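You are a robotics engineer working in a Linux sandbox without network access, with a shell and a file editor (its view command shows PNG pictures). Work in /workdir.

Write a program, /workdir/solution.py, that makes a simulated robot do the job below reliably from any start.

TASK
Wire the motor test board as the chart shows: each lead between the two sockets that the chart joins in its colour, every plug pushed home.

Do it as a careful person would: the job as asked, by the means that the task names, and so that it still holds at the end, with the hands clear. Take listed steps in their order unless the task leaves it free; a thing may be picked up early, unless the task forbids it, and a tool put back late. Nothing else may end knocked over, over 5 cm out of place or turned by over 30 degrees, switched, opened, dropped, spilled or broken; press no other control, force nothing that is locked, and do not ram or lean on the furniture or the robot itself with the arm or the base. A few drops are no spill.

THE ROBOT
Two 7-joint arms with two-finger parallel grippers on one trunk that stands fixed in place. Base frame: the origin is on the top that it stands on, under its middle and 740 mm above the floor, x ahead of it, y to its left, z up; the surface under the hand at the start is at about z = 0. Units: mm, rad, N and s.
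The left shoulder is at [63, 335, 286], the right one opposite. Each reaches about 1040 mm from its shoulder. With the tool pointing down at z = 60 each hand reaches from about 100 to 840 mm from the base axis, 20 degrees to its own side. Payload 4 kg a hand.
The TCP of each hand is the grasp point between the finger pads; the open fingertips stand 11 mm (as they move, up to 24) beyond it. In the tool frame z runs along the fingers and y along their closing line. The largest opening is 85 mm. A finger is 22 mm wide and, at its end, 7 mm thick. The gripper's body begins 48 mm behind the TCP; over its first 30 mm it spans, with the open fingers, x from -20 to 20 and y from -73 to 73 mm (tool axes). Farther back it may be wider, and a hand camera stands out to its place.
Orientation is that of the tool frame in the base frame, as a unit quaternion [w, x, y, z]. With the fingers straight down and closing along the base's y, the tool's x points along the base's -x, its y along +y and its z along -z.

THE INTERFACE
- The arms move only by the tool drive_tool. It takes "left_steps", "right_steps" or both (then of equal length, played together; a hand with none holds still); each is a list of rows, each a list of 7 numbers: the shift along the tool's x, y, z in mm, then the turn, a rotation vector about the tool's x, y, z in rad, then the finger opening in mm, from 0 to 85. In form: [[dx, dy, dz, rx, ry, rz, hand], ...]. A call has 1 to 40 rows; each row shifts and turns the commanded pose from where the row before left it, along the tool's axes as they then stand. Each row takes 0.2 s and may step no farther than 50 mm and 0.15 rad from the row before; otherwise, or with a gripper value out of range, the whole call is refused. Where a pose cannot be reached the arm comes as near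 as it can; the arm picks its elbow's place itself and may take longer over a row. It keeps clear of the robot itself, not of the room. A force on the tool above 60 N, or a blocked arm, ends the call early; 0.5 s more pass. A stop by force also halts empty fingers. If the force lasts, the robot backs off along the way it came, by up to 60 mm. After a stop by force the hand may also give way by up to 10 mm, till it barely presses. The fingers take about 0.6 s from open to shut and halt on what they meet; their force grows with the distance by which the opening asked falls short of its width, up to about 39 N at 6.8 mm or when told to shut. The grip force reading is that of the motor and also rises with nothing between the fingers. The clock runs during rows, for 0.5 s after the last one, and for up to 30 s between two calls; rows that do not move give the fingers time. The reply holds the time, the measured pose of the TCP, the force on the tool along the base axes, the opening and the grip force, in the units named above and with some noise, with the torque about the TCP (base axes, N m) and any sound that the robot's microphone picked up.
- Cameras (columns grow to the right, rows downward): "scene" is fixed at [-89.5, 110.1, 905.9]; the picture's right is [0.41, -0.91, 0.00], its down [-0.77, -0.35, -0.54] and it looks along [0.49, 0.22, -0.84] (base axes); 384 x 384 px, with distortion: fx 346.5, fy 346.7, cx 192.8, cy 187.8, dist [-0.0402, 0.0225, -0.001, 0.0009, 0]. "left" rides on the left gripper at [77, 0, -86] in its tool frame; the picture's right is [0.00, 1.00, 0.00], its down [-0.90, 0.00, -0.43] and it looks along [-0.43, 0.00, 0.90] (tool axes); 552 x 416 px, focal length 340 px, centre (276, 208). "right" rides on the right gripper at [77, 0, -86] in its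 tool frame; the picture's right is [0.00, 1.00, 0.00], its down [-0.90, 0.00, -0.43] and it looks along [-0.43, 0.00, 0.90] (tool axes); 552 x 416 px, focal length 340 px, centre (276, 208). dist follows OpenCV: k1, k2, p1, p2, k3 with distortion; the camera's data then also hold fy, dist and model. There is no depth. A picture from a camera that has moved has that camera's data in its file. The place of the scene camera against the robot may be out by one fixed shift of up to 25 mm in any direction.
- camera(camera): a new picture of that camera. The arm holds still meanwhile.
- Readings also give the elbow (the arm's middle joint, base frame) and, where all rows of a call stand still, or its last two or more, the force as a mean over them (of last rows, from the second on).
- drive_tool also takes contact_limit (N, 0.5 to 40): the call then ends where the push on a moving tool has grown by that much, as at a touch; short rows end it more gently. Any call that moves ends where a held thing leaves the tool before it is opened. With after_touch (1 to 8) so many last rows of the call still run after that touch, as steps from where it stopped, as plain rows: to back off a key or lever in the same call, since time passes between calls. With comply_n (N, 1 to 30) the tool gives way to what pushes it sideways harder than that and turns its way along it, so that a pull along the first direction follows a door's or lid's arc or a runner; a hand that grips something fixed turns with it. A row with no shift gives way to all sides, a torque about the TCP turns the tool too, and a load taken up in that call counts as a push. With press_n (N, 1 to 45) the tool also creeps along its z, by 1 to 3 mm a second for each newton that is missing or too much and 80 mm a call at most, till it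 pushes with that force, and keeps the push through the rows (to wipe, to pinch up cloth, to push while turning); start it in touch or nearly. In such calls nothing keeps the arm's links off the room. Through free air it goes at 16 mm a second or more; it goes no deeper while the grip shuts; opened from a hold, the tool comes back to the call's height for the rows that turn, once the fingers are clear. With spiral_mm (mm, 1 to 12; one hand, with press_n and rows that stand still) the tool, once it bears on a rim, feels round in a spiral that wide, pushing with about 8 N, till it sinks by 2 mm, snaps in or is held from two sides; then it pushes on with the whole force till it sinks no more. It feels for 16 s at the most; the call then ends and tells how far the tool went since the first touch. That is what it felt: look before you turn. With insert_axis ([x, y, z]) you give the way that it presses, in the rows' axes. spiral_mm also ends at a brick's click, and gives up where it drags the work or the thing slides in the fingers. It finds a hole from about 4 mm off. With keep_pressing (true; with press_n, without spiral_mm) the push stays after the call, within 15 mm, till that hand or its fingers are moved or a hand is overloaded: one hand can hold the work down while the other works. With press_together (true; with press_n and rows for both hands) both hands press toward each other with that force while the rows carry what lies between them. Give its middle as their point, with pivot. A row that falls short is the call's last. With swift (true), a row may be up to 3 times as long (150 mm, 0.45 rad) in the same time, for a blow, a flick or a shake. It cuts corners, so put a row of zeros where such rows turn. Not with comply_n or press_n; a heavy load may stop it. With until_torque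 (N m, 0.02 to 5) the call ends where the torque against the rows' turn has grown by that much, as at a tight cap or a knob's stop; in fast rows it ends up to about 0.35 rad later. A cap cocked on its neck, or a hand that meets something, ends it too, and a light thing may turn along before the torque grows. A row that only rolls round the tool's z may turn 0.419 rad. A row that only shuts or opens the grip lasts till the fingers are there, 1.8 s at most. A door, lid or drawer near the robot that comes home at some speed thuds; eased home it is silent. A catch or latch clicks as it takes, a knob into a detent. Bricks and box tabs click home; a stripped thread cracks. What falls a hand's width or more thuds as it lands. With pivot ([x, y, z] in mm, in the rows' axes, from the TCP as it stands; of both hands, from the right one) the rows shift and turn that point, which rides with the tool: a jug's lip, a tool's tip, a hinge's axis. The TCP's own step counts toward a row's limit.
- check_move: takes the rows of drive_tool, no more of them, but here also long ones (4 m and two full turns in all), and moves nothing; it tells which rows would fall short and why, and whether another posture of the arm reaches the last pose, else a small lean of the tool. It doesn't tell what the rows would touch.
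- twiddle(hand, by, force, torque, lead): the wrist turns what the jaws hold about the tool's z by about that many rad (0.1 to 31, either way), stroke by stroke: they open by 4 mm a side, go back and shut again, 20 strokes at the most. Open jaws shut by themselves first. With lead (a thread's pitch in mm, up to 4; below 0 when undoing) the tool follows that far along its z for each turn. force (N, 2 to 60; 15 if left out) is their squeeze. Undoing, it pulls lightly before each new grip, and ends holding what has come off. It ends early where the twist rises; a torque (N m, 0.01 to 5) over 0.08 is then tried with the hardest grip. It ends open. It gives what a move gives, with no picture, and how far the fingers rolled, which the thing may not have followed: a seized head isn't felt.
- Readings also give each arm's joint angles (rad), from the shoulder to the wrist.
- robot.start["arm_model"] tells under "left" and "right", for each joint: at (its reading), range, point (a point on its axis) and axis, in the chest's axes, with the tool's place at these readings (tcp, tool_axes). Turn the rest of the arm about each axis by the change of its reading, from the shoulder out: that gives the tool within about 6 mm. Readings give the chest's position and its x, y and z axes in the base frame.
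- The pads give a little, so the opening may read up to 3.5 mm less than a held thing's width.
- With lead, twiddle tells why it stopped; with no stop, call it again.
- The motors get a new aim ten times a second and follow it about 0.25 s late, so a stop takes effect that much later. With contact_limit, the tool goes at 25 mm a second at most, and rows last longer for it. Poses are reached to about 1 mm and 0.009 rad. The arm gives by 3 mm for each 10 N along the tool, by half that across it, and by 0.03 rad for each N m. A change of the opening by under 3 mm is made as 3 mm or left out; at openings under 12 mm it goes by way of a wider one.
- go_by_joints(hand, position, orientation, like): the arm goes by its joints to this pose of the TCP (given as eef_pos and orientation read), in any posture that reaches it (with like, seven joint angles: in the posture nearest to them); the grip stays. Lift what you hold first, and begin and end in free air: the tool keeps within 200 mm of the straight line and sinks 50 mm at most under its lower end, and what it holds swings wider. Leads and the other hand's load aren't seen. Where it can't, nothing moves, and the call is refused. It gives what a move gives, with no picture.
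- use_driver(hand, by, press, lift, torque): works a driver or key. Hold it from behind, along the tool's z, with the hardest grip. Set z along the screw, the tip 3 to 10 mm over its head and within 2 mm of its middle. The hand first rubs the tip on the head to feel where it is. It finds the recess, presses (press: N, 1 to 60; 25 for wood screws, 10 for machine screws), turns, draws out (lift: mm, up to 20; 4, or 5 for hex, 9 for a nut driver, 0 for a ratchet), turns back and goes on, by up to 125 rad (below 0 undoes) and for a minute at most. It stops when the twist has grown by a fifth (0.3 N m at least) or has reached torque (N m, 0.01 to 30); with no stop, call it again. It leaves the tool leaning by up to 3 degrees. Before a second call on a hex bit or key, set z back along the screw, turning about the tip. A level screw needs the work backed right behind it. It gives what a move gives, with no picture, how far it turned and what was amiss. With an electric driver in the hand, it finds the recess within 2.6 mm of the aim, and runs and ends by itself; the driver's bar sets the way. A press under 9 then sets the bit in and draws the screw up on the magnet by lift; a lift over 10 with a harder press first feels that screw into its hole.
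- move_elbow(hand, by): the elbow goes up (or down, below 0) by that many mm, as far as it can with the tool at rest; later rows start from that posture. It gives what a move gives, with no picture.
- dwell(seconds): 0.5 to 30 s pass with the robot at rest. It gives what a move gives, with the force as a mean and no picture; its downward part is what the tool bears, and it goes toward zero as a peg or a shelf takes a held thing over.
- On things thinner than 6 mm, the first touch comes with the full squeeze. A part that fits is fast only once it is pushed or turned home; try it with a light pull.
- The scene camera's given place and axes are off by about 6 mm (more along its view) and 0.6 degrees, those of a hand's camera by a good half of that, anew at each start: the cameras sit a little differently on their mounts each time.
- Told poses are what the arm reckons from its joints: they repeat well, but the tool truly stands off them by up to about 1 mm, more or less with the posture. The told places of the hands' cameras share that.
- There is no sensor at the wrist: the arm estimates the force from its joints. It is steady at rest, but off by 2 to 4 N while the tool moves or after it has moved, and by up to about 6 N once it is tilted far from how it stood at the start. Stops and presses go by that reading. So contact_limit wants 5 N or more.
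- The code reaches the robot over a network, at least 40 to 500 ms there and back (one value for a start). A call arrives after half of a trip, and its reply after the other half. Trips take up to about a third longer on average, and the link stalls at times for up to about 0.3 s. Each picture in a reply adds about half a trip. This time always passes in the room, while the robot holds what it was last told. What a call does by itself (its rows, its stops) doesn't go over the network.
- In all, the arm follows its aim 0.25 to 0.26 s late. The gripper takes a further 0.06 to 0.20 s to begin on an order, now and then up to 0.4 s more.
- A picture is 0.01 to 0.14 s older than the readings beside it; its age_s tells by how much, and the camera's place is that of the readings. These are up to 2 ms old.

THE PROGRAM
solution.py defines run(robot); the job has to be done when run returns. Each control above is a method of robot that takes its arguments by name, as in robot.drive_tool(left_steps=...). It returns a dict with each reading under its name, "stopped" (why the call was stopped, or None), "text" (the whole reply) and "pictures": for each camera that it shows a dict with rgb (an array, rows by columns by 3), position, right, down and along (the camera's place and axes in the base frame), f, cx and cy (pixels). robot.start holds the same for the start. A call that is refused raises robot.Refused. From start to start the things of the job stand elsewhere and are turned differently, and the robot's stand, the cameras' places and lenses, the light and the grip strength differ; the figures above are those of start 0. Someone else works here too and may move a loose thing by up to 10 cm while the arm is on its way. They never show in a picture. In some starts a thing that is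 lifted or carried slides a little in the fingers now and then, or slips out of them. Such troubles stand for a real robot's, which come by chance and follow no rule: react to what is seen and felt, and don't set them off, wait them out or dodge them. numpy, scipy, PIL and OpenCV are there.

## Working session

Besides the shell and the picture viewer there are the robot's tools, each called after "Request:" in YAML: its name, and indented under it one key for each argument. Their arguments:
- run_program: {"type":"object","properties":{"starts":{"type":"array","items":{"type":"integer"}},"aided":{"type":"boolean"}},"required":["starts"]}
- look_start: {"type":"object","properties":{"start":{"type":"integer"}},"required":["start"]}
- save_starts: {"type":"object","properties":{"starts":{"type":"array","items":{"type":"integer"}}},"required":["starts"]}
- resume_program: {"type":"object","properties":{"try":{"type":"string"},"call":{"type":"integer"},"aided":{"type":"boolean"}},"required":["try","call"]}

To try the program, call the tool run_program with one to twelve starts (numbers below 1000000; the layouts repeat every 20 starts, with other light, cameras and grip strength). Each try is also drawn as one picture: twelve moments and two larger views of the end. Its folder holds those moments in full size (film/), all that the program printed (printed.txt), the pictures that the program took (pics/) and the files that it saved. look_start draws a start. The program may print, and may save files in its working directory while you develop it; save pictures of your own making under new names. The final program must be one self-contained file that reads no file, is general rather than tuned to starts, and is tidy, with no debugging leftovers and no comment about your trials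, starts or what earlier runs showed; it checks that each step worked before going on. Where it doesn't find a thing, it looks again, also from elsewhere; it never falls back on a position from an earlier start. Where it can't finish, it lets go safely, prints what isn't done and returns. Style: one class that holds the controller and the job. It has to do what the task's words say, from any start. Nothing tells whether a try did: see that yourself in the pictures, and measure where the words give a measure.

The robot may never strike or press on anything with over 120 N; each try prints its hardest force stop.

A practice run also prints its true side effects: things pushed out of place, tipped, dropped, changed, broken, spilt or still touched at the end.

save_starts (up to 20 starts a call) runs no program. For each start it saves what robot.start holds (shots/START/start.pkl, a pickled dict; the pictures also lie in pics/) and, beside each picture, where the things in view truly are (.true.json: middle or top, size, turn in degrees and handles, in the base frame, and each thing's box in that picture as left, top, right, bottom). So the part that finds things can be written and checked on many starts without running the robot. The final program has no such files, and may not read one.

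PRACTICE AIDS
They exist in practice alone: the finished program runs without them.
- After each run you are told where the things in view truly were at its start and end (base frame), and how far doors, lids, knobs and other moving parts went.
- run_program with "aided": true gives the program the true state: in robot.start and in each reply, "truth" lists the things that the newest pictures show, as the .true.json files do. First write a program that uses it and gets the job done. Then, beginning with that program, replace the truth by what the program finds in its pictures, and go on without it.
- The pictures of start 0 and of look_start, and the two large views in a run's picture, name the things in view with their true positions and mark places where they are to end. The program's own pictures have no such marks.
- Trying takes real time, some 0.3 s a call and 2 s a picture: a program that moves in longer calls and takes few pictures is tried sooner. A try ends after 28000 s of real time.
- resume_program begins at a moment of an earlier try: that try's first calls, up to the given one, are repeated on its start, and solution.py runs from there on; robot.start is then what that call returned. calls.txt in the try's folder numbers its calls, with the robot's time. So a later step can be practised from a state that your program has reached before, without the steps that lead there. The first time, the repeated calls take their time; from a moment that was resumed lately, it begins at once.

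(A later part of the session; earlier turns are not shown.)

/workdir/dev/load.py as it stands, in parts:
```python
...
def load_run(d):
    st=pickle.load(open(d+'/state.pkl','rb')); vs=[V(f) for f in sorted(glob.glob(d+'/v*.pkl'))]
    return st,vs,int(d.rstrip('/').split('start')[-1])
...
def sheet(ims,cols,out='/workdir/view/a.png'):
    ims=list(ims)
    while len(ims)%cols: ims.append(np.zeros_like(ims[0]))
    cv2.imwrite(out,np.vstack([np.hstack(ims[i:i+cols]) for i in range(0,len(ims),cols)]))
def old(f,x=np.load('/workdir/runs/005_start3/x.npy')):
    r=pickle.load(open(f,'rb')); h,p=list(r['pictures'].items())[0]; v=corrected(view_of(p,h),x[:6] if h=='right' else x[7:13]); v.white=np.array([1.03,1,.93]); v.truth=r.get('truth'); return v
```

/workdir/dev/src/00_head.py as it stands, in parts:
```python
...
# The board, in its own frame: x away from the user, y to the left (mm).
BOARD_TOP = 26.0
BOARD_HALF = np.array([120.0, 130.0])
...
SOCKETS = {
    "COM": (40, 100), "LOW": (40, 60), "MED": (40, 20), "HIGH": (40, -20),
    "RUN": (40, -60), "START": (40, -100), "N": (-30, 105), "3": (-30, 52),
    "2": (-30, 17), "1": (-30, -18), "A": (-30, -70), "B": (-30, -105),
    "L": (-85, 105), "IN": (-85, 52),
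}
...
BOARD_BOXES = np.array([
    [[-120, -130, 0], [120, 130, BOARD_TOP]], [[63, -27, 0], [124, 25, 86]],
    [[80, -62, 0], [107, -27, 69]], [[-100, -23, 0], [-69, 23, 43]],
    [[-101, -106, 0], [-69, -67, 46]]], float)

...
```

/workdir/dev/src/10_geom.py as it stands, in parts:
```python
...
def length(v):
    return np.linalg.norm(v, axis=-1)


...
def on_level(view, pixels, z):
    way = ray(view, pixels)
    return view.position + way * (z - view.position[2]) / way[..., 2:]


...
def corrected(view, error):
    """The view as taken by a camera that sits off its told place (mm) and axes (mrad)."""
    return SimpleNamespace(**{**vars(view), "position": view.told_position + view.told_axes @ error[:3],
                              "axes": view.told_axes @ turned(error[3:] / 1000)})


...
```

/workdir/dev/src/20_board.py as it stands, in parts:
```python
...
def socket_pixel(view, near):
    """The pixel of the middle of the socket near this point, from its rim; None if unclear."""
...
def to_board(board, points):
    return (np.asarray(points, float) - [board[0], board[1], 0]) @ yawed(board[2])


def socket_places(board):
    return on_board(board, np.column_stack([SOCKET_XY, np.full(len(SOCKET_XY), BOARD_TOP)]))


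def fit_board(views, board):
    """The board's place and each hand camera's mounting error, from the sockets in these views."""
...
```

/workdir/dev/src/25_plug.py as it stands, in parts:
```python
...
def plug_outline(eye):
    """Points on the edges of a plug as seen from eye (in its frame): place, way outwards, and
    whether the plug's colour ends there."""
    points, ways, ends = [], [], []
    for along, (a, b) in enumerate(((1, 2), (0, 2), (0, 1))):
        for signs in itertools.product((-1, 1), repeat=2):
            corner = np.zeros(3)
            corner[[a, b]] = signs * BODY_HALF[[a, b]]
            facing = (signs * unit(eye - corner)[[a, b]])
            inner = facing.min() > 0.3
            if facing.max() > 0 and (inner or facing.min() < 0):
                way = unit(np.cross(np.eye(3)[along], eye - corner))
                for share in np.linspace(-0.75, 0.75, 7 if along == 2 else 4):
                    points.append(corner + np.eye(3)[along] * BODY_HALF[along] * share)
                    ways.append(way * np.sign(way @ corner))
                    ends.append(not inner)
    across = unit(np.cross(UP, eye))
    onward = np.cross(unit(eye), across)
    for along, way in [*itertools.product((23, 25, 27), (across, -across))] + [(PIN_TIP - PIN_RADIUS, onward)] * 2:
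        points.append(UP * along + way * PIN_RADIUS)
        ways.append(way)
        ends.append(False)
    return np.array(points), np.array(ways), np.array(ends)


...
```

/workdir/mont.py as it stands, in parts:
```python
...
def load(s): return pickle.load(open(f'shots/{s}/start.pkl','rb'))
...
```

```bash
cd /workdir/dev; cat src/30_arm.py src/80_class.py src/90_job.py src/99_run.py; cat hook.py build.sh load.py
```

```text
def posture(shoulder, poses):
    """The arm with its elbow up at these tool poses; ease is below 0 where it is cramped or short."""
    along = poses[..., :3, 2]
    wrist = poses[..., :3, 3] - WRIST * along
    reach, swing = length(wrist - shoulder), bearing(wrist - shoulder)
    span = np.clip(reach, 150, UPPER_ARM + FOREARM - 1)
    rise = (np.arcsin((wrist - shoulder)[..., 2] / reach)
            + np.arccos((UPPER_ARM ** 2 + span ** 2 - FOREARM ** 2) / (2 * UPPER_ARM * span)))
    upper = heading(swing) * np.cos(rise)[..., None] + UP * np.sin(rise)[..., None]
    elbow = shoulder + UPPER_ARM * upper
    fore = unit(wrist - elbow)
    hinge, bend, side = np.cross(UP, heading(swing)), unit(np.cross(fore, along)), -poses[..., :3, 1]
    twist = np.arctan2(dot(np.cross(hinge, bend), fore), dot(hinge, bend))
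    flex = np.arccos(np.clip(dot(fore, along), -1, 1))
    roll = np.arctan2(dot(np.cross(bend, side), along), dot(bend, side))
    joints = np.stack([-swing, np.pi / 2 - rise, 0 * rise, np.arccos(dot(upper, fore)), twist, flex, roll], -1)
    ease = np.min([(reach - 275) / 300, (722 - reach) / 300, flex - 0.3, 1.92 - flex,
                   2.97 - np.abs(roll), 2.3 - np.abs(twist)], 0)
    return SimpleNamespace(joints=joints, elbow=elbow, wrist=wrist, swing=swing, roll=roll, ease=ease)


def arm_balls(shoulder, poses):
    """Middles and radii of balls that fill the hand and its arm."""
    arm = posture(shoulder, poses)
    share = np.arange(6)[:, None] / 6
    links = [a[..., None, :] * (1 - share) + b[..., None, :] * share
             for a, b in ((arm.wrist, arm.elbow), (arm.elbow, shoulder))]
    return (np.concatenate([placed(poses, HAND_BALLS[:, :3])] + links, -2),
            np.concatenate([HAND_BALLS[:, 3], np.full(12, 50.0)]))


def finger_points(opening):
    """Points on the outsides of the fingers, in the tool frame."""
    half = opening / 2
    x, z, side = combinations([-11, 0, 11], [24, 19, 10, 0, -10, -20, -32, -45, -60], [-1, 1])
    y = np.interp(z, [-60, -20, 5, 19, 24], [62 + half / 4, half + 30, half + 15, half + 14, half + 7])
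    return np.column_stack([x, side * y, z])


def box_gaps(points, boxes):
    """Each point's distance from the nearest box; below 0 inside one."""
    beyond = np.maximum(boxes[:, 0] - points[..., None, :], points[..., None, :] - boxes[:, 1])
    return (length(np.maximum(beyond, 0)) + np.minimum(beyond.max(-1), 0)).min(-1)


def ball_gaps(one, other):
    gaps = length(one[0][..., :, None, :] - other[0][..., None, :, :])
    return (gaps - one[1][:, None] - other[1]).min((-1, -2))


def yaw_between(shoulder, start, goal, roll=None):
    """The turn about the vertical from start to goal that keeps the last joint off its stop."""
    ends = np.array([start, goal])
    arm, azimuths = posture(shoulder, ends), bearing(ends[:, :3, 0])
    rolls = np.array([arm.roll[0] if roll is None else roll, arm.roll[1]])
    rough = np.diff(arm.swing - rolls)[0]
    return rough + wrap(np.diff(azimuths)[0] - rough)


def between(start, goal, yaw, shares, pivot=None):
    """Poses on the way from start to goal: straight, or swung round a pivot."""
    azimuth = bearing(start[:3, 0])
    first, last = yawed(-azimuth) @ start[:3, :3], yawed(-azimuth - yaw) @ goal[:3, :3]
    axes = yawed(azimuth + yaw * shares) @ first @ turned(np.outer(shares, turn_of(first.T @ last)))
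    a, b = start[:3, 3], goal[:3, 3]
    if pivot is None:
        return posed(axes, a + np.outer(shares, b - a))
    swing = wrap(bearing(b - pivot) - bearing(a - pivot))
    spokes = a - pivot + np.outer(shares, yawed(-swing) @ (b - pivot) - (a - pivot))
    return posed(axes, pivot + (yawed(swing * shares) @ spokes[..., None])[..., 0])


def rows_along(poses, opening):
    """The rows of drive_tool that lead through these poses from the first on."""
    steps = np.linalg.inv(poses[:-1]) @ poses[1:]
    return np.column_stack([steps[:, :3, 3], turn_of(steps[:, :3, :3]), np.full(len(steps), opening)])


def viewing_poses(target, distance, sight):
    """Tool poses whose camera sees the target from about this direction, and how far off it each is."""
    off, way, roll = combinations(np.radians([0, 12, 24, 36, 48]), around(8), around(16))
    basis = frame(sight, np.array([0.6, 0.8, 0.0]))
    sights = (heading(way) * np.sin(off)[:, None] + UP * np.cos(off)[:, None]) @ basis.T
    axes = frame(sights, heading(roll) @ basis.T) @ frame(unit(CAMERA_AXES @ [0, -0.15, 1]), np.eye(3)[0]).T
    return posed(axes, target - distance * sights, CAMERA_AT), off


class Wiring:
    """The robot's controller, and the job of wiring the board."""

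    def __init__(self, robot):
        self.robot = robot
        self.now = robot.start
        chest, axes = np.array(self.now["chest position"]), np.array(self.now["chest axes"])
        self.shoulder = {h: chest + np.array(self.now["arm_model"][h]["point"][1]) @ axes for h in HANDS}
        self.opening = {hand: 85.0 for hand in HANDS}
        self.camera_error = {hand: np.zeros(6) for hand in HANDS}
        self.white = {hand: np.ones(3) for hand in HANDS}
        self.board = None
        self.rest_pose = {}
        self.plugged = {}

    # Readings

    def pose(self, hand):
        w, x, y, z = self.now[f"{hand}_orientation"]
        return posed(Rotation.from_quat([x, y, z, w]).as_matrix(), np.array(self.now[f"{hand}_eef_pos"], float))

    def roll(self, hand):
        return self.now[f"{hand}_joint angles"][6] * JOINT_SIGNS[hand][6]

    def picture(self, hand):
        picture = self.robot.camera(camera=hand)["pictures"][hand]
        view = corrected(view_of(picture, hand), self.camera_error[hand])
        view.white = self.white[hand]
        return view

    # Planning

    def room(self, hand, poses, opening):
        """How far the hand and its arm are from the things on the bench at each pose."""
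        middles, radii = arm_balls(self.shoulder[hand], poses)
        trunk = (length(middles[..., :2]) - radii - 60).min(-1)
        if self.board is None:
            return trunk
        plugs = [[[x - 7, y - 7, 0], [x + 7, y + 7, BOARD_TOP + 36]] for x, y in map(SOCKETS.get, self.plugged)]
        boxes = np.concatenate([BOARD_BOXES, BENCH_BOXES, np.reshape(plugs, (-1, 2, 3))])
        bulk = box_gaps(to_board(self.board, middles), boxes) - radii
        fingers = box_gaps(to_board(self.board, placed(poses, finger_points(opening))), boxes)
        return np.minimum(trunk, np.minimum(bulk.min(-1), fingers.min(-1)))

    def apart(self, poses):
        """How far the two arms are from each other at these poses (one or many a hand)."""
        return ball_gaps(*(arm_balls(self.shoulder[hand], poses[hand]) for hand in HANDS))

    def awkward(self, hand, poses, opening, room=30.0):
        """A cost for each pose: 0 if easy and roomy, 100 or more if not to be used."""
        ease, gap = posture(self.shoulder[hand], poses).ease, self.room(hand, poses, opening)
        return (4 * np.maximum(0.2 - ease, 0) + np.maximum(1 - gap / room, 0)
                + 100 * (ease < 0) * (1 - ease) + 100 * (gap < room / 3) * (2 - gap / room))

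    def ways(self, goals, starts=None, step=40.0, curved=False, gentle=False):
        """Each hand's poses, row by row, from where it is (or from starts) to its goal."""
        rolls = {hand: None if starts else self.roll(hand) for hand in goals}
        starts = starts or {hand: self.pose(hand) for hand in goals}
        yaws = {h: yaw_between(self.shoulder[h], starts[h], goals[h], rolls[h]) for h in goals}
        for count in itertools.count(1):
            shares = np.linspace(0, 1, count + 1)
            if gentle:
                shares = (1 - np.cos(np.pi * shares)) / 2
            ways = {h: between(starts[h], goals[h], yaws[h], shares, self.shoulder[h] if curved else None)
                    for h in goals}
            rows = np.concatenate([rows_along(way, 0) for way in ways.values()])
            if length(rows[:, :3]).max() <= step and length(rows[:, 3:6]).max() <= 0.145:
                return ways

    def route(self, hand, goal):
        """The best way for one hand to a far pose, over whatever is between, and its cost."""
        start, other = self.pose(hand), self.pose(OTHER[hand])
        best = None
        for height in (0, 150, 230, 320, 400):
            stops = [start] + [shifted(p, UP * max(height - p[2, 3], 0)) for p in (start, goal)] + [goal]
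            legs = [self.ways({hand: b}, None if np.array_equal(a, start) else {hand: a}, curved=True)[hand][1:]
                    for a, b in zip(stops, stops[1:]) if not np.array_equal(a, b)]
            way = np.concatenate([start[None]] + legs)
            ends = np.minimum(length(way[:, :3, 3] - start[:3, 3]), length(way[:, :3, 3] - goal[:3, 3]))
            gaps = np.minimum(self.room(hand, way, self.opening[hand]),
                              self.apart({hand: way, OTHER[hand]: other}))
            wanted = np.minimum(min(gaps[0], gaps[-1]) + ends / 4, 35)
            cost = (np.maximum(wanted - gaps, 0).max() + self.brushing(way).max() / 2 + len(way) / 10
                    + 40 * np.maximum(-posture(self.shoulder[hand], way).ease, 0).max()
                    + 100 * (gaps.min() < min(gaps[0], gaps[-1], 0) - 1))
            if best is None or cost < best[1]:
                best = way, cost
        return best

    def brushing(self, way):
        """How far the fingers dip among the plugged leads while they move sideways."""
        if self.board is None or len(way) < 2:
            return np.zeros(1)
        tips = to_board(self.board, way[:, :3, 3])
        over = np.all(np.abs(tips[1:, :2]) < BOARD_HALF + 60, 1) & (length(np.diff(tips[:, :2], axis=0)) > 8)
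        return over * np.maximum(200 - tips[1:, 2], 0)

    # Moving

    def drive(self, ways, **options):
        """Lead the hands along their ways; tells why the move was stopped, or None."""
        rows = {hand: rows_along(way, self.opening[hand]) for hand, way in ways.items()}
        for first in range(0, min(map(len, rows.values())), 40):
            self.now = self.robot.drive_tool(
                **{f"{hand}_steps": steps[first:first + 40].tolist() for hand, steps in rows.items()}, **options)
            if self.now["stopped"]:
                return self.now["stopped"]
        return None

    def arrived(self, hand, goal):
        miss = np.linalg.inv(goal) @ self.pose(hand)
        return length(miss[:3, 3]) < 4 and length(turn_of(miss[:3, :3])) < 0.04

    def move(self, goals, step=40.0, gentle=False):
        """Move one hand or both straight to their goals."""
        for _ in range(2):
            stopped = self.drive(self.ways(goals, step=step, gentle=gentle))
            if stopped:
                raise Trouble(f"a move was stopped: {stopped}")
            if all(self.arrived(hand, goal) for hand, goal in goals.items()):
                return
        raise Trouble("a hand fell short of its pose")

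    def travel(self, hand, goal):
        """Take one hand to a far pose, and see that its elbow is up there."""
        if not self.arrived(hand, goal):
            way, cost = self.route(hand, goal)
            if cost >= 100:
                raise Trouble(f"no free way for the {hand} hand")
            self.drive({hand: way})
        arm = posture(self.shoulder[hand], goal)
        if length(self.now[f"{hand}_elbow"] - arm.elbow) > 90 or not self.arrived(hand, goal):
            self.settle(hand, goal)

    def settle(self, hand, goal):
        """Go by the joints to a pose nearby, into the posture with the elbow up."""
        x, y, z, w = Rotation.from_matrix(goal[:3, :3]).as_quat()
        like = posture(self.shoulder[hand], goal).joints * JOINT_SIGNS[hand]
        try:
            self.now = self.robot.go_by_joints(hand=hand, position=goal[:3, 3].tolist(),
                                               orientation=[w, x, y, z], like=like.tolist())
        except self.robot.Refused:
            pass
        if not self.arrived(hand, goal):
            raise Trouble(f"the {hand} hand cannot reach its pose")

    def grip(self, hand, opening):
        self.opening[hand] = float(opening)
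        self.now = self.robot.drive_tool(**{f"{hand}_steps": [[0, 0, 0, 0, 0, 0, self.opening[hand]]]})

    def rest(self, hand):
        """Take the hand out of the way, high up on its own side."""
        if hand not in self.rest_pose:
            swing, radius, twist = combinations(np.radians(np.arange(-75, 76, 15)), [320, 400], [-1.6, 0, 1.6])
            places = self.shoulder[hand] + heading(swing) * radius[:, None] + UP * 70
            poses = posed(leaning(swing + twist), places)
            away = np.minimum(length(places[:, :2] - self.board[:2]), 520)
            self.rest_pose[hand] = poses[np.argmin(self.awkward(hand, poses, 85, 60) - away / 300 + abs(twist) / 20)]
        self.travel(hand, self.rest_pose[hand])

    def look(self, target, distance, sight=-UP, hands=HANDS, roll=None):
        """A picture of the target from about this direction, by the hand that has it easiest."""
        poses, off = viewing_poses(target, distance, unit(sight))
        options = []
        for hand in hands:
            rolls = posture(self.shoulder[hand], poses).roll
            costs = (self.awkward(hand, poses, 85, 60) + 2 * off + 100 * (poses[:, 2, 2] > -0.45)
                     + length(poses[:, :3, 3] - self.pose(hand)[:3, 3]) / 1500
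                     + (np.abs(rolls - self.roll(hand)) / 8 if roll is None else np.abs(rolls - roll)))
            options.append((costs.min(), hand, poses[costs.argmin()]))
        cost, hand, pose = min(options, key=lambda option: option[0])
        if cost >= 100:
            raise Trouble("no pose to look from")
        if self.board is not None:
            self.rest(OTHER[hand])
        self.opening[hand] = 85.0
        self.travel(hand, pose)
        return self.picture(hand)

    # The board and the chart

    def find_board(self):
        """Find the board, and learn from its sockets how each hand's camera truly sits."""
        middle = sum(self.pose(hand)[:3, 3] for hand in HANDS) / 2 * [1, 1, 0]
        elsewhere = (self.look(middle + shift, 450, hands=[hand]) for shift, hand in (
            ([-130, 0, 0], HANDS[int(middle[1] < 0)]), ([-100, 220, 0], "left"), ([-100, -220, 0], "right"),
            ([60, 120, 0], "left"), ([60, -120, 0], "right")))
        first = (view_of(self.robot.start["pictures"][hand], hand) for hand in HANDS)
        for view in itertools.chain(first, elsewhere):
            board, count = match_board(socket_spots(view))
            if count >= 9:
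                self.board = board
                break
        else:
            raise Trouble("the board is not to be seen")
        target = on_board(self.board, [-15, 0, BOARD_TOP])
        views = []
        for hand in HANDS:
            rolls = np.array([2.3, 0.8, -0.8, -2.3]) * (1 if self.roll(hand) > 0 else -1)
            views += [self.look(target, 290, hands=[hand], roll=roll) for roll in rolls]
        self.board, self.camera_error = fit_board(views, self.board)

    def work(self):
        self.find_board()
        print("board", self.board * [1, 1, 57.3], self.camera_error)
        B = lambda *p: on_board(self.board, p)
        D = lambda *p: yawed(self.board[2]) @ np.array(p, float)
        self.tag = "chart"
        self.look(B(290, 0, 130), 420, D(1, 0, -0.75))
        self.look(B(290, 0, 130), 380, D(1, 0.3, -0.6))
        self.tag = "top"
        for y in (-240, 260):
            for x in (-40, 120):
                self.look(B(x, y, 0), 420)


def run(robot):
    Wiring(robot).work()


# ---- dev hook (not part of the final program)
import pickle, time, traceback
np.set_printoptions(precision=1, suppress=True, linewidth=170)
class Spy:
    def __init__(s, robot): s.r = robot; s.start = robot.start; s.Refused = robot.Refused; s.n = 0; s.truth = None; s.t0 = time.time(); s.log = open('log.txt', 'w')
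    def __getattr__(s, name):
        def call(**kw):
            s.n += 1
            import sys
            f = sys._getframe(1); who = []
            while f and len(who) < 4: who.append(f.f_code.co_name); f = f.f_back
            try: rep = getattr(s.r, name)(**kw)
            except s.Refused as e:
                print('REFUSED', name, e); s.log.write(f'{s.n} REFUSED {name} {e}\n'); raise
            opts = {k: (len(v) if k.endswith('steps') else v) for k, v in kw.items() if k not in ('like', 'orientation', 'position', 'insert_axis')}
            line = f"{s.n} t={rep.get('t')} w={time.time()-s.t0:.0f} {name} {'<'.join(who)} {opts}"
            for h in HANDS:
                if h + '_steps' in kw or kw.get('hand') == h:
                    line += f" | {h[0]} {np.array(rep[h+'_eef_pos'])} F{np.array(rep[h+'_force'])} w{rep[h+'_gripper_width']} q{np.round(rep[h+'_joint angles'],1)}"
            if name == 'camera' and rep.get('truth'): s.truth = rep['truth']
            if rep.get('stopped'): line += ' STOP ' + str(rep['stopped'])[:160]
            extra = [l for l in rep.get('text', '').split('\n') if not l.startswith(('left_', 'right_', 't:', 'chest', 'truth', 'stopped', 'right joints allow', 'left joints allow')) and l.strip()]
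            if name != 'camera' and extra: line += ' TXT ' + ' / '.join(extra)[:400]
            s.log.write(line + '\n'); s.log.flush()
            return rep
        return call
class Dev(Wiring):
    tag = 'cal'; k = 0
    def picture(s, hand):
        v = super().picture(hand); s.k += 1
        d = dict(vars(v)); d['maps'] = {}; d['rgb'] = v.rgb.astype(np.uint8)
        d.update(board=s.board, pose={h: s.pose(h) for h in HANDS}, truth=s.now.get('truth'), t=s.now['t'], call=s.robot.n, width=s.now[hand + '_gripper_width'])
        v.name = f'v{s.k:03d}_{s.tag}_{hand[0]}'
        pickle.dump(d, open(v.name + '.pkl', 'wb'))
        return v
def run(robot):
    spy = Spy(robot); job = Dev(spy)
    try: job.work()
    except Exception: print(traceback.format_exc()[-700:])
    print('end t', job.now['t'], 'wall', round(time.time() - spy.t0), 'calls', spy.n)
    pickle.dump({k: v for k, v in vars(job).items() if k not in ('robot', 'now')}, open('state.pkl', 'wb'))
#!/bin/sh
# build.sh [dev]: solution.py from src/, with the dev hook if asked
cd /workdir/dev; cat src/*.py > ../solution.py
[ "$1" = dev ] && cat hook.py >> ../solution.py
python -m py_compile ../solution.py && wc -l ../solution.py
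import glob,pickle,time,os,sys
for _f in sorted(glob.glob('/workdir/dev/src/*.py')): pass
exec(compile(''.join(open(f).read() for f in sorted(glob.glob('/workdir/dev/src/*.py'))),'/workdir/solution.py','exec'))
np.set_printoptions(precision=2,suppress=True,linewidth=170)
def V(f):
    d=pickle.load(open(f,'rb')); d['rgb']=d['rgb'].astype(np.float32); d['name']=f; d['maps']={}; return SimpleNamespace(**d)
class Fake:
    """ideal robot for dry runs"""
    class Refused(Exception): pass
    def __init__(s,n):
        s.start=pickle.load(open(f'/workdir/shots/{n}/start.pkl','rb')); s.now=dict(s.start); s.rows=0
        s.job=None
    def set(s,h,T):
        x,y,z,w=Rotation.from_matrix(T[:3,:3]).as_quat(); a=posture(s.job.shoulder[h],T)
        s.now={**s.now,h+'_eef_pos':T[:3,3],h+'_orientation':[w,x,y,z],h+'_joint angles':a.joints*JOINT_SIGNS[h],h+'_elbow':a.elbow}
    def drive_tool(s,**kw):
        for h in HANDS:
            if h+'_steps' in kw:
                T=s.job.pose(h); W=[]
                for r in kw[h+'_steps']:
                    assert np.linalg.norm(r[:3])<=50 and np.linalg.norm(r[3:6])<=.15
                    T=T@posed(turned(r[3:6]),np.array(r[:3])); W.append(T)
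                s.set(h,T); W=np.array(W); s.rows+=len(W); a=posture(s.job.shoulder[h],W)
                s.worst=min(getattr(s,'worst',9),a.ease.min()); s.gap=min(getattr(s,'gap',999),s.job.room(h,W,40).min())
        return s.now
    def camera(s,camera): return s.now
    def dwell(s,seconds): return s.now
BOARDS={0:(450,260,-45),1:(380,192,-45),2:(344,153,-45),3:(281,-50,0),4:(333,-100,0),5:(334,3,0),14:(450,335,-45),16:(283,-94,0),19:(485,299,-45)}
import json
def truth(n):
    out={}
    for f in glob.glob(f'/workdir/shots/{n%20}/pics/*.true.json'):
        for t in json.load(open(f))['things']:
            if t['name'].endswith('plug'): out[(t['name'].split()[0],*t['centre'])]=t
    return [(k[0],np.array(k[1:]),t) for k,t in out.items()]
def load_run(d):
    st=pickle.load(open(d+'/state.pkl','rb')); vs=[V(f) for f in sorted(glob.glob(d+'/v*.pkl'))]
    return st,vs,int(d.rstrip('/').split('start')[-1])
def survey():
    for d in sorted(glob.glob('/workdir/runs/009_start*')+glob.glob('/workdir/runs/010_start*')):
        st,vs,n=load_run(d); b=st['board']
        W={h:board_white([v for v in vs if 'cal' in v.name and v.hand==h][-4:],b) for h in HANDS}
        vs=[corrected(v,st['camera_error'][v.hand]) for v in vs]
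        for v in vs: v.white=W[v.hand]
        yield n,b,vs
def crop(v,colour,T,half=32,size=200,maps=True,text=''):
    c=project(v,T[:3,3]); sc=v.f/((T[:3,3]-v.position)@v.axes[:,2]); k=size/(2*half*sc)
    M=np.array([[k,0,size/2-k*c[0]],[0,k,size/2-k*c[1]]]); im=cv2.warpAffine(np.clip(v.rgb,0,255).astype(np.uint8),M,(size,size),flags=cv2.INTER_CUBIC)[:,:,::-1].copy()
    pts,ways,ends=plug_outline((v.position-T[:3,3])@T[:3,:3])
    for p,e in zip(project(v,placed(T,pts))@M[:,:2].T+M[:,2],ends): cv2.circle(im,tuple((p*8).astype(int).tolist()),8,(0,255,0) if e else (255,0,255),-1,cv2.LINE_AA,3)
    cv2.putText(im,text,(2,12),0,.4,(0,255,255),1)
    if not maps: return im
    m=cv2.warpAffine(coloured(v,colour),M,(size,size)); return np.vstack([im,np.repeat((m*255).astype(np.uint8)[...,None],3,2)])
def sheet(ims,cols,out='/workdir/view/a.png'):
    ims=list(ims)
    while len(ims)%cols: ims.append(np.zeros_like(ims[0]))
    cv2.imwrite(out,np.vstack([np.hstack(ims[i:i+cols]) for i in range(0,len(ims),cols)]))
def old(f,x=np.load('/workdir/runs/005_start3/x.npy')):
    r=pickle.load(open(f,'rb')); h,p=list(r['pictures'].items())[0]; v=corrected(view_of(p,h),x[:6] if h=='right' else x[7:13]); v.white=np.array([1.03,1,.93]); v.truth=r.get('truth'); return v
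```

```bash
cd /workdir; python - <<'E'
import json,glob
f=sorted(glob.glob('shots/3/pics/*.true.json'))
for x in f:
    d=json.load(open(x)); print(x,[k for k in d]); 
    for t in d['things'][:4]: print('  ',t)
E
ls runs/005_start3 runs/006_start3 runs/007_start3 runs/004_start3 | head -120; ls view
```

```text
shots/3/pics/000_left.true.json ['time_s', 'things']
   {'name': 'blue lead', 'centre': [364.0, 127.0, 3.0], 'corners': [[268.0, 131.0, 6.0], [460.0, 124.0, 6.0], [460.0, 124.0, 6.0], [268.0, 131.0, 6.0]], 'top_z': 6.0, 'box': [218, 0, 227, 153]}
   {'name': 'blue plug', 'centre': [245.0, 132.0, 6.0], 'size': [12.0, 12.0, 50.0], 'yaw': 88.0, 'tilt': 90, 'foot_top_z': [0.0, 12.0]}
   {'name': 'blue plug', 'centre': [483.0, 123.0, 6.0], 'size': [12.0, 12.0, 50.0], 'yaw': 88.0, 'tilt': 90, 'foot_top_z': [0.0, 12.0], 'box': [220, 152, 232, 192]}
   {'name': 'brown lead', 'centre': [328.0, 202.0, 3.0], 'corners': [[232.0, 203.0, 6.0], [232.0, 203.0, 6.0], [424.0, 203.0, 6.0], [424.0, 203.0, 6.0]], 'top_z': 6.0, 'box': [291, 0, 296, 121]}
shots/3/pics/000_right.true.json ['time_s', 'things']
   {'name': 'blue lead', 'centre': [364.0, 127.0, 3.0], 'corners': [[268.0, 131.0, 6.0], [460.0, 124.0, 6.0], [460.0, 124.0, 6.0], [268.0, 131.0, 6.0]], 'top_z': 6.0}
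   {'name': 'blue plug', 'centre': [245.0, 132.0, 6.0], 'size': [12.0, 12.0, 50.0], 'yaw': 88.0, 'tilt': 90, 'foot_top_z': [0.0, 12.0]}
   {'name': 'blue plug', 'centre': [483.0, 123.0, 6.0], 'size': [12.0, 12.0, 50.0], 'yaw': 88.0, 'tilt': 90, 'foot_top_z': [0.0, 12.0]}
   {'name': 'brown lead', 'centre': [328.0, 202.0, 3.0], 'corners': [[232.0, 203.0, 6.0], [232.0, 203.0, 6.0], [424.0, 203.0, 6.0], [424.0, 203.0, 6.0]], 'top_z': 6.0}
shots/3/pics/000_scene.true.json ['time_s', 'things']
   {'name': 'blue lead', 'centre': [364.0, 127.0, 3.0], 'corners': [[268.0, 131.0, 6.0], [460.0, 124.0, 6.0], [460.0, 124.0, 6.0], [268.0, 131.0, 6.0]], 'top_z': 6.0, 'box': [144, 142, 164, 199]}
   {'name': 'blue plug', 'centre': [245.0, 132.0, 6.0], 'size': [12.0, 12.0, 50.0], 'yaw': 88.0, 'tilt': 90, 'foot_top_z': [0.0, 12.0], 'box': [139, 199, 146, 216]}
   {'name': 'blue plug', 'centre': [483.0, 123.0, 6.0], 'size': [12.0, 12.0, 50.0], 'yaw': 88.0, 'tilt': 90, 'foot_top_z': [0.0, 12.0], 'box': [163, 129, 168, 142]}
   {'name': 'brown lead', 'centre': [328.0, 202.0, 3.0], 'corners': [[232.0, 203.0, 6.0], [232.0, 203.0, 6.0], [424.0, 203.0, 6.0], [424.0, 203.0, 6.0]], 'top_z': 6.0, 'box': [116, 148, 136, 205]}
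runs/004_start3:
calls.txt
film
film.png
hang1.pkl
hang2.pkl
hang3.pkl
hangb1.pkl
hangb2.pkl
held1.pkl
held1l.pkl
held2.pkl
heldhang.pkl
over.pkl
overr.pkl
pics
printed.txt
s1.pkl
s2.pkl
s3.pkl
s4.pkl
solution.py

runs/005_start3:
cal_left-90.pkl
cal_left0.pkl
cal_left180.pkl
cal_left90.pkl
cal_right-90.pkl
cal_right0.pkl
cal_right180.pkl
cal_right90.pkl
calls.txt
film
film.png
hang2.pkl
hang3.pkl
hangb2.pkl
held1.pkl
held2.pkl
over.pkl
overr.pkl
pics
printed.txt
s2.pkl
s4.pkl
sb0.pkl
sb1.pkl
sb10.pkl
sb11.pkl
sb12.pkl
sb13.pkl
sb2.pkl
sb3.pkl
sb4.pkl
sb5.pkl
sb6.pkl
sb7.pkl
sb8.pkl
sb9.pkl
solution.py
sw0.pkl
sw1.pkl
sw10.pkl
sw11.pkl
sw12.pkl
sw13.pkl
sw2.pkl
sw3.pkl
sw4.pkl
sw5.pkl
sw6.pkl
sw7.pkl
sw8.pkl
sw9.pkl
x.npy

runs/006_start3:
above.pkl
calls.txt
film
film.png
flat.pkl
in.pkl
in2.pkl
in5.pkl
in8.pkl
inl.pkl
pics
printed.txt
solution.py
sp.pkl

runs/007_start3:
arch.pkl
archl.pkl
calls.txt
film
film.png
hand_back.pkl
hand_back2.pkl
hand_front.pkl
hand_side.pkl
hand_side2.pkl
pics
printed.txt
rel.pkl
solution.py
t-5.pkl
t0.pkl
t10.pkl
t15.pkl
t5.pkl
a.png
b.png
m0.png
m1.png
m2.png
m3.png
m4.png
```

```bash
cd /workdir; python - <<'E'
import pickle,glob
for f in ['runs/006_start3/'+x+'.pkl' for x in ('above','flat','in','in2','in5','in8','inl','sp')]+['runs/007_start3/rel.pkl','runs/007_start3/arch.pkl','runs/005_start3/hang2.pkl','runs/005_start3/over.pkl']:
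    r=pickle.load(open(f,'rb'))
    t=r.get('truth') or []
    print(f,[ (x['centre'],x.get('tilt'),x.get('foot_top_z')) for x in t if x['name']=='blue plug'])
    names=set(x['name'] for x in t)
print(names)
import json
for f in glob.glob('shots/*/pics/*.true.json'):
    for t in json.load(open(f))['things']:
        if 'plug' not in t['name'] and 'lead' not in t['name']: print(t); 
    if '3/' in f: break
E
cat runs/006_start3/printed.txt | cut -c1-260 | head -60
```

```text
runs/006_start3/above.pkl [([251.0, -68.0, 54.0], 0, [29.0, 79.0]), ([252.0, 44.0, 68.0], 20, [43.0, 94.0])]
runs/006_start3/flat.pkl [([266.0, -68.0, 55.0], 1, [30.0, 80.0]), ([252.0, 44.0, 68.0], 20, [43.0, 94.0])]
runs/006_start3/in.pkl [([252.0, -68.0, 41.0], 0, [16.0, 66.0]), ([252.0, 44.0, 68.0], 20, [43.0, 94.0])]
runs/006_start3/in2.pkl [([252.0, -68.0, 48.0], 0, [23.0, 73.0]), ([252.0, 44.0, 68.0], 20, [43.0, 94.0])]
runs/006_start3/in5.pkl [([252.0, -68.0, 45.0], 0, [20.0, 70.0]), ([252.0, 44.0, 68.0], 20, [43.0, 94.0])]
runs/006_start3/in8.pkl [([252.0, -68.0, 41.0], 0, [16.0, 66.0]), ([252.0, 44.0, 68.0], 20, [43.0, 94.0])]
runs/006_start3/inl.pkl [([252.0, -68.0, 41.0], 0, [16.0, 66.0]), ([252.0, 44.0, 68.0], 20, [43.0, 94.0])]
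runs/006_start3/sp.pkl [([252.0, -68.0, 49.0], 0, [24.0, 74.0]), ([252.0, 44.0, 68.0], 20, [43.0, 94.0])]
runs/007_start3/rel.pkl [([323.0, -32.0, 52.0], 6, [26.0, 78.0]), ([331.0, 61.0, 97.0], 26, [72.0, 122.0])]
runs/007_start3/arch.pkl [([322.0, -33.0, 52.0], 6, [26.0, 78.0]), ([253.0, 10.0, 40.0], 70, [25.0, 54.0])]
runs/005_start3/hang2.pkl [([271.0, -18.0, 149.0], 2, [124.0, 174.0]), ([281.0, 43.0, 349.0], 94, [342.0, 357.0])]
runs/005_start3/over.pkl [([280.0, -54.0, 85.0], 1, [60.0, 110.0]), ([252.0, 44.0, 68.0], 20, [43.0, 94.0])]
{'brown plug', 'white plug', 'red lead', 'blue plug', 'red plug', 'yellow plug', 'brown lead', 'green lead', 'blue lead', 'yellow lead', 'white lead'}
tip [13.8  0.2  7.4] F [-0.4, 0.7, 1.3] None []
tip [14.1  0.   4.5] F [-0.4, 0.1, 1.3] stopped in row 5 (right hand): the force on the tool changed by as much as was asked; the commanded pose now lies on the row's line, as far along as the tool got []
   truth 138.0 [([265.0, -68.0, 55.0], -180.0, 1), ([252.0, 44.0, 68.0], -179.0, 20)]
pic right flat wall=7.4
tip [14.2  0.2  5.5] F [-0.2, 0.2, 0.9] None []
tip [ 0.  -0.2  3.6] F [1.0, -0.2, -1.5] None []
pic right above wall=12.3
steps
tip [ 0.6 -0.2  1. ] F [1.3, 0.6, 0.9] None []
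   truth 142.0 [([252.0, -68.0, 52.0], -180.0, 0), ([252.0, 44.0, 68.0], -179.0, 20)]
tip [ 0.8 -0.2 -0.3] F [0.9, -0.5, 1.5] None []
   truth 143.3 [([252.0, -68.0, 51.0], -180.0, 0), ([252.0, 44.0, 68.0], -179.0, 20)]
tip [ 0.5  0.2 -3.1] F [2.3, -2.3, -0.5] None []
   truth 144.9 [([252.0, -68.0, 48.0], -180.0, 0), ([252.0, 44.0, 68.0], -179.0, 20)]
pic right in2 wall=21.4
tip [ 0.5  0.2 -3.3] F [2.6, -4.3, 2.8] None []
   truth 146.4 [([252.0, -68.0, 48.0], -180.0, 0), ([252.0, 44.0, 68.0], -179.0, 20)]
tip [ 0.8  0.2 -4.6] F [2.3, -5.0, 6.2] None []
   truth 147.7 [([252.0, -68.0, 47.0], -180.0, 0), ([252.0, 44.0, 68.0], -179.0, 20)]
tip [ 0.7  0.  -5.7] F [2.4, -5.1, 8.6] None []
   truth 149.1 [([252.0, -68.0, 45.0], -180.0, 0), ([252.0, 44.0, 68.0], -179.0, 20)]
pic right in5 wall=29.1
tip [ 0.7 -0.2 -7.6] F [1.6, -4.9, 9.4] None []
   truth 150.7 [([252.0, -68.0, 43.0], -180.0, 0), ([252.0, 44.0, 68.0], -179.0, 20)]
tip [  0.9  -0.2 -10. ] F [0.5, -6.3, 8.9] None []
   truth 152.0 [([252.0, -68.0, 41.0], -180.0, 0), ([252.0, 44.0, 68.0], -179.0, 20)]
tip [  0.9  -0.1 -10.1] F [0.2, -6.5, 11.6] None []
   truth 153.3 [([252.0, -68.0, 41.0], -180.0, 0), ([252.0, 44.0, 68.0], -179.0, 20)]
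pic right in8 wall=36.6
tip [  0.8  -0.2 -10.2] F [-0.1, -7.7, 17.5] None []
   truth 154.9 [([252.0, -68.0, 41.0], -180.0, 0), ([252.0, 44.0, 68.0], -179.0, 20)]
tip [  0.8  -0.2 -10.2] F [0.1, -11.1, 23.0] None []
   truth 156.2 [([252.0, -68.0, 41.0], -180.0, 0), ([252.0, 44.0, 68.0], -179.0, 20)]
t: 156.2
left_eef_pos: [252.5, 62.1, 90.5]
left_orientation: [0.154, 0.69, 0.691, -0.154]
left_force: [0.3, -0.4, -0.8]
left_mean force: [0.36, -0.34, -0.82]
left_ft_torque: [0.01, 0.13, -0.01]
left_gripper_width: 12.0
left_gripper_force: 24.7
left_joint angles: [-0.019, 0.55, -0.848, 2.487, -1.248, -0.073, -1.004]
left_elbow: [276.0, 342.1, 646.9]
right_eef_pos: [252.5, -78.2, 60.8]
right_orientation: [-0.153, 0.692, -0.689, -0.153]
right_force: [0.1, -11.1, 23.0]
right_mean force: [-0.03, -10.98, 22.94]
right_ft_torque: [-0.07, -0.07, 0.28]
right_gripper_width: 12.0
right_gripper_force: 24.4
right_joint angles: [-0.271, 1.25, -1.525, 2.534, -1.396, -0.956, -0.805]
right_elbow: [439.9, -446.9, 423.9]
right joints allow a turn about the tool's z of: [0.0, 0.0]
chest position: [-0.1, -0.0, 285.8]
chest axes: [[1.0, 0.0, 0.0002], [0.0, 1.0, -0.0001], [-0.0002, 0.0001, 1.0]]
pic right in wall=42.2
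pic left inl wall=43.6
tip [  0.8  -0.2 -10.2] F [-0.3, -7.9, 17.0] None
   truth 158.2 [([252.0, -68.0, 41.0], -180.0, 0), ([252.0, 44.0, 68.0], -179.0, 20)]
tip [  0.8  -0.1 -10.2] F [0.4, -6.4, 8.9] None
```

```bash
cd /workdir/dev; python - <<'E'
from load import *
E=[]
for d in sorted(glob.glob('/workdir/runs/009_start*')+glob.glob('/workdir/runs/010_start*')):
    st=pickle.load(open(d+'/state.pkl','rb'))
    print(d[-8:],st['board']*[1,1,57.3],st['camera_error']['left'],st['camera_error']['right']); E+=list(st['camera_error'].values())
print(np.mean(E,0),np.std(E,0))
E
```

```text
9_start4 [332.24 -99.43  -0.28] [ 1.49  1.01  0.08  3.09 -2.15  3.99] [ 1.43  2.29  6.47 -5.03 -6.04  1.71]
0_start0 [446.92 260.13 -44.92] [-0.97  0.68  6.42 -2.28 -3.97  7.31] [-1.61 -1.4   0.2  -0.44  4.35 -0.83]
_start12 [446.61 260.87 -45.07] [-2.05 -0.1   1.23 -1.03  1.63  0.75] [ 0.05  1.22  7.1  -4.39 -5.98  2.74]
_start15 [341.45 154.08 -44.82] [-0.38 -4.3   8.57 -3.66  1.4   4.99] [ 0.94 -0.27  0.27 -1.27  4.88 -2.78]
_start16 [281.74 -50.48  -0.03] [ 0.2   0.05  2.56 -0.64  5.21 -0.36] [ 4.18  0.43 -0.39  0.71 -2.17 -1.62]
_start19 [483.   295.39 -45.04] [-2.4  -0.19  5.84 -0.44 -5.95  1.23] [-1.2  -1.68  3.98 -0.44  0.48  3.35]
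0_start2 [340.35 154.08 -44.83] [ -2.    -7.91   0.77 -19.39   1.08  -1.34] [ 0.65 -2.49  0.9  -2.12  2.   -1.38]
_start25 [331.58   0.     0.28] [-3.17  0.13 -0.62  0.97  3.72  3.57] [0.92 2.87 5.91 2.87 1.97 0.05]
_start33 [ 331.2  -100.2    -0.26] [-0.07 -1.98  4.35  1.76 -5.7  -2.58] [ 6.25 -0.98  4.02 -3.84  0.64  1.27]
0_start7 [332.16  -0.19  -0.2 ] [-3.02 -2.11  2.35  3.43  1.7   0.95] [ 0.18  2.27  6.28  8.9  -1.61  3.51]
[-0.03 -0.62  3.31 -1.16 -0.23  1.23] [2.25 2.4  2.85 5.24 3.66 2.62]
```

```bash
cd /workdir/dev; python - <<'E'
from load import *
v=old('/workdir/runs/006_start3/above.pkl'); w=old('/workdir/runs/006_start3/in.pkl'); u=old('/workdir/runs/007_start3/arch.pkl');u2=old('/workdir/runs/006_start3/inl.pkl')
sheet([np.clip(x.rgb,0,255).astype(np.uint8)[:,:,::-1] for x in (v,w,u,u2)],2)
E
```

```text
(no output)
```

View /workdir/view/a.png

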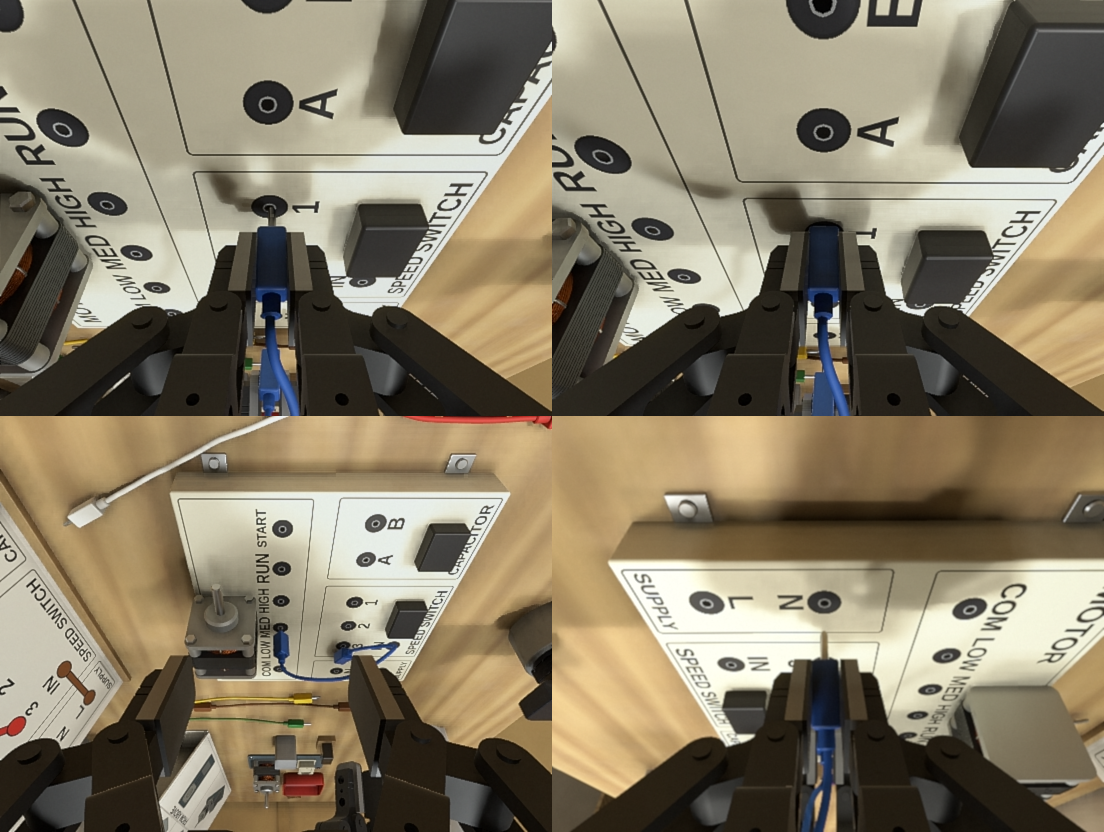

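```bash
cd /workdir/dev; sed -i 's/^BOARD_TOP = 26.0/BOARD_TOP = 30.0/; s/\[124, 25, 86\]/[124, 25, 90]/; s/\[107, -27, 69\]/[107, -27, 73]/; s/\[-69, 23, 43\]/[-69, 23, 47]/; s/\[-69, -67, 46\]/[-69, -67, 50]/' src/00_head.py
cat > t_recal.py <<'E'
from load import *
E=[];R={}
for d in sorted(glob.glob('/workdir/runs/009_start*')+glob.glob('/workdir/runs/010_start*')):
    st,vs,n=load_run(d); cal=[v for v in vs if 'cal' in v.name][-8:]
    cal=[corrected(v,np.zeros(6)) for v in cal]
    b,err=fit_board(cal,st['board']); st['board'],st['camera_error']=b,err; pickle.dump(st,open(d+'/state.pkl','wb'))
    res=[]
    for v in cal:
        v=corrected(v,err[v.hand])
        for name,p in zip(SOCKETS,socket_places(b)):
            px=socket_pixel(v,p)
            if px is not None:
                m=to_board(b,on_level(v,px,30))-to_board(b,p); R.setdefault(name,[]).append(m[:2]); res.append(length(m))
    print(d[-8:],b*[1,1,57.3],err['left'],err['right'],len(res),round(np.mean(res),2)); E+=list(err.values())
print(np.mean(E,0),np.std(E,0))
for k,v in R.items(): print(k,len(v),np.mean(v,0),np.std(v,0))
# old run
cal=[old(f,np.zeros(14)) for f in sorted(glob.glob('/workdir/runs/005_start3/cal_*.pkl'))]
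b,err=fit_board(cal,np.array([281,-50,0.])); print(b,err)
np.save('/workdir/runs/005_start3/x.npy',np.concatenate([err['right'],[0],err['left'],[0]]))
E
python t_recal.py
```

```text
9_start4 [332.25 -99.3   -0.42] [ 1.42  1.59 -4.02  2.91 -2.39  6.22] [ 0.67  3.23  2.83 -4.71 -3.16  5.06] 106 0.51
0_start0 [446.67 259.76 -45.08] [-0.28 -0.09  2.79 -6.99 -6.08  9.2 ] [-2.06 -1.17 -3.67 -2.58  6.58  2.35] 107 0.7
_start12 [446.47 260.64 -45.08] [-2.82  0.35 -2.78 -1.44  4.24  1.92] [ 0.39  1.45  3.3  -6.49 -6.87  2.3 ] 107 0.56
_start15 [341.37 153.98 -44.84] [ 0.28 -2.52  5.65 -0.48 -0.42  2.86] [ 0.85  0.08 -3.72 -2.15  5.06 -2.27] 109 0.5
_start16 [281.74 -50.45   0.05] [ 0.03  0.59 -1.39 -0.83  6.02 -1.74] [ 4.46  1.07 -4.31  0.93 -2.86 -3.26] 109 0.51
_start19 [482.79 295.07 -45.04] [-3.14  0.2   1.94 -1.31 -3.19  2.3 ] [-1.6  -0.73  0.35 -0.38  3.16  2.99] 108 0.26
0_start2 [340.48 154.15 -44.74] [ -2.52  -5.06  -2.76 -13.24   3.26  -2.64] [ 0.69 -1.91 -3.16 -1.97  2.08 -3.04] 108 0.62
_start25 [331.58  -0.02   0.18] [-3.65  0.76 -4.57  1.14  5.01  5.45] [0.78 3.82 2.03 4.09 2.11 1.73] 109 0.96
_start33 [ 331.02 -100.01   -0.21] [ 0.44 -1.66  0.28  0.46 -6.91 -4.11] [ 5.47 -0.55  0.19 -5.91  4.02  1.42] 106 0.71
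0_start7 [332.14  -0.23  -0.37] [-3.26 -1.46 -1.59  3.68  2.09  3.9 ] [ 0.26  3.28  2.42 10.36 -2.34  6.38] 111 0.55
[-0.18  0.06 -0.51 -1.25  0.47  1.85] [2.33 2.06 3.   4.8  4.27 3.61]
COM 63 [-0.01  0.17] [0.49 0.4 ]
LOW 80 [-0.03 -0.04] [0.49 0.39]
MED 80 [-0.02 -0.04] [0.51 0.4 ]
HIGH 80 [-0.   -0.03] [0.53 0.4 ]
RUN 80 [ 0.   -0.02] [0.55 0.39]
START 71 [ 0.03 -0.01] [0.53 0.36]
N 78 [-0.02  0.05] [0.48 0.39]
3 80 [-0.02 -0.05] [0.5  0.41]
2 80 [-0.01  0.06] [0.52 0.42]
1 80 [-0.01 -0.05] [0.54 0.42]
A 80 [ 0.   -0.05] [0.58 0.42]
B 80 [0.01 0.06] [0.59 0.42]
L 68 [0.1  0.02] [0.52 0.42]
IN 80 [ 0.09 -0.07] [0.54 0.43]
[281.49 -49.58  -0.  ] {'left': array([ 0.35, -0.38, -4.44, -3.  ,  6.95,  2.94]), 'right': array([ 1.72,  4.03, -2.59, -2.96,  1.34, -0.7 ])}
```

```bash
cd /workdir/dev; sed -i 's/^BODY_HALF = .*/BODY_HALF = np.array([6.0, 6.0, 14.0])/; s/^PIN_RADIUS, PIN_TIP = .*/PIN_RADIUS, PIN_TIP = 2.0, 28.0/' src/00_head.py
sed -i 's/itertools.product((23, 25, 27), (across/itertools.product((21, 23, 25), (across/' src/25_plug.py
python - <<'E'
from load import *
ims=[]
def tp(v,name,i):
    t=[x for x in v.truth if x['name']==name][i]; return t
for f in ['005_start3/s2','005_start3/s4','005_start3/hang2','005_start3/hang3','005_start3/held1','005_start3/held2','006_start3/above','006_start3/in','007_start3/t0','007_start3/rel']:
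    v=old(f'/workdir/runs/{f}.pkl')
    print(f,v.hand,v.position,[(x['centre'],x.get('yaw'),x.get('tilt')) for x in v.truth or [] if x['name']=='blue plug'])
    ims.append(cv2.resize(np.clip(v.rgb,0,255).astype(np.uint8)[:,:,::-1],None,fx=.6,fy=.6))
sheet(ims,4)
E
```

```text
005_start3/s2 scene [ -42.66  -69.82 1015.87] [([279.0, -56.0, 308.0], -179.0, 15), ([282.0, 22.0, 179.0], 170.0, 94)]
005_start3/s4 scene [ -42.66  -69.82 1015.87] [([281.0, -54.0, 85.0], -179.0, 1), ([252.0, 44.0, 68.0], -179.0, 20)]
005_start3/hang2 right [ 268.8  -170.76  228.47] [([271.0, -18.0, 149.0], 170.0, 2), ([281.0, 43.0, 349.0], 170.0, 94)]
005_start3/hang3 right [ 269.18 -131.83  219.06] [([271.0, -12.0, 148.0], 170.0, 2), ([281.0, 43.0, 349.0], 170.0, 94)]
005_start3/held1 right [ 269.08 -132.03  219.06] [([271.0, -16.0, 148.0], -179.0, 0), ([281.0, 43.0, 349.0], 170.0, 94)]
005_start3/held2 left [267.15  92.47 221.63] [([279.0, -56.0, 308.0], -180.0, 15), ([267.0, -36.0, 152.0], -179.0, 20)]
006_start3/above right [ 249.38 -184.73  124.36] [([251.0, -68.0, 54.0], -180.0, 0), ([252.0, 44.0, 68.0], -179.0, 20)]
006_start3/in right [ 250.36 -184.55  110.96] [([252.0, -68.0, 41.0], -180.0, 0), ([252.0, 44.0, 68.0], -179.0, 20)]
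007_start3/t0 right [ 319.07 -146.12  124.42] [([322.0, -30.0, 53.0], -180.0, 1), ([331.0, 61.0, 97.0], 151.0, 26)]
007_start3/rel right [ 318.85 -147.23  227.64] [([323.0, -32.0, 52.0], 179.0, 6), ([331.0, 61.0, 97.0], 150.0, 26)]Traceback (most recent call last):
  File "<stdin>", line 9, in <module>
  File "/workdir/dev/load.py", line 57, in sheet
    cv2.imwrite(out,np.vstack([np.hstack(ims[i:i+cols]) for i in range(0,len(ims),cols)]))
                               ~~~~~~~~~^^^^^^^^^^^^^^^
    return _nx.concatenate(arrs, 1, dtype=dtype, casting=casting)
           ~~~~~~~~~~~~~~~^^^^^^^^^^^^^^^^^^^^^^^^^^^^^^^^^^^^^^^
ValueError: all the input array dimensions except for the concatenation axis must match exactly, but along dimension 0, the array at index 0 has size 230 and the array at index 2 has size 250
```

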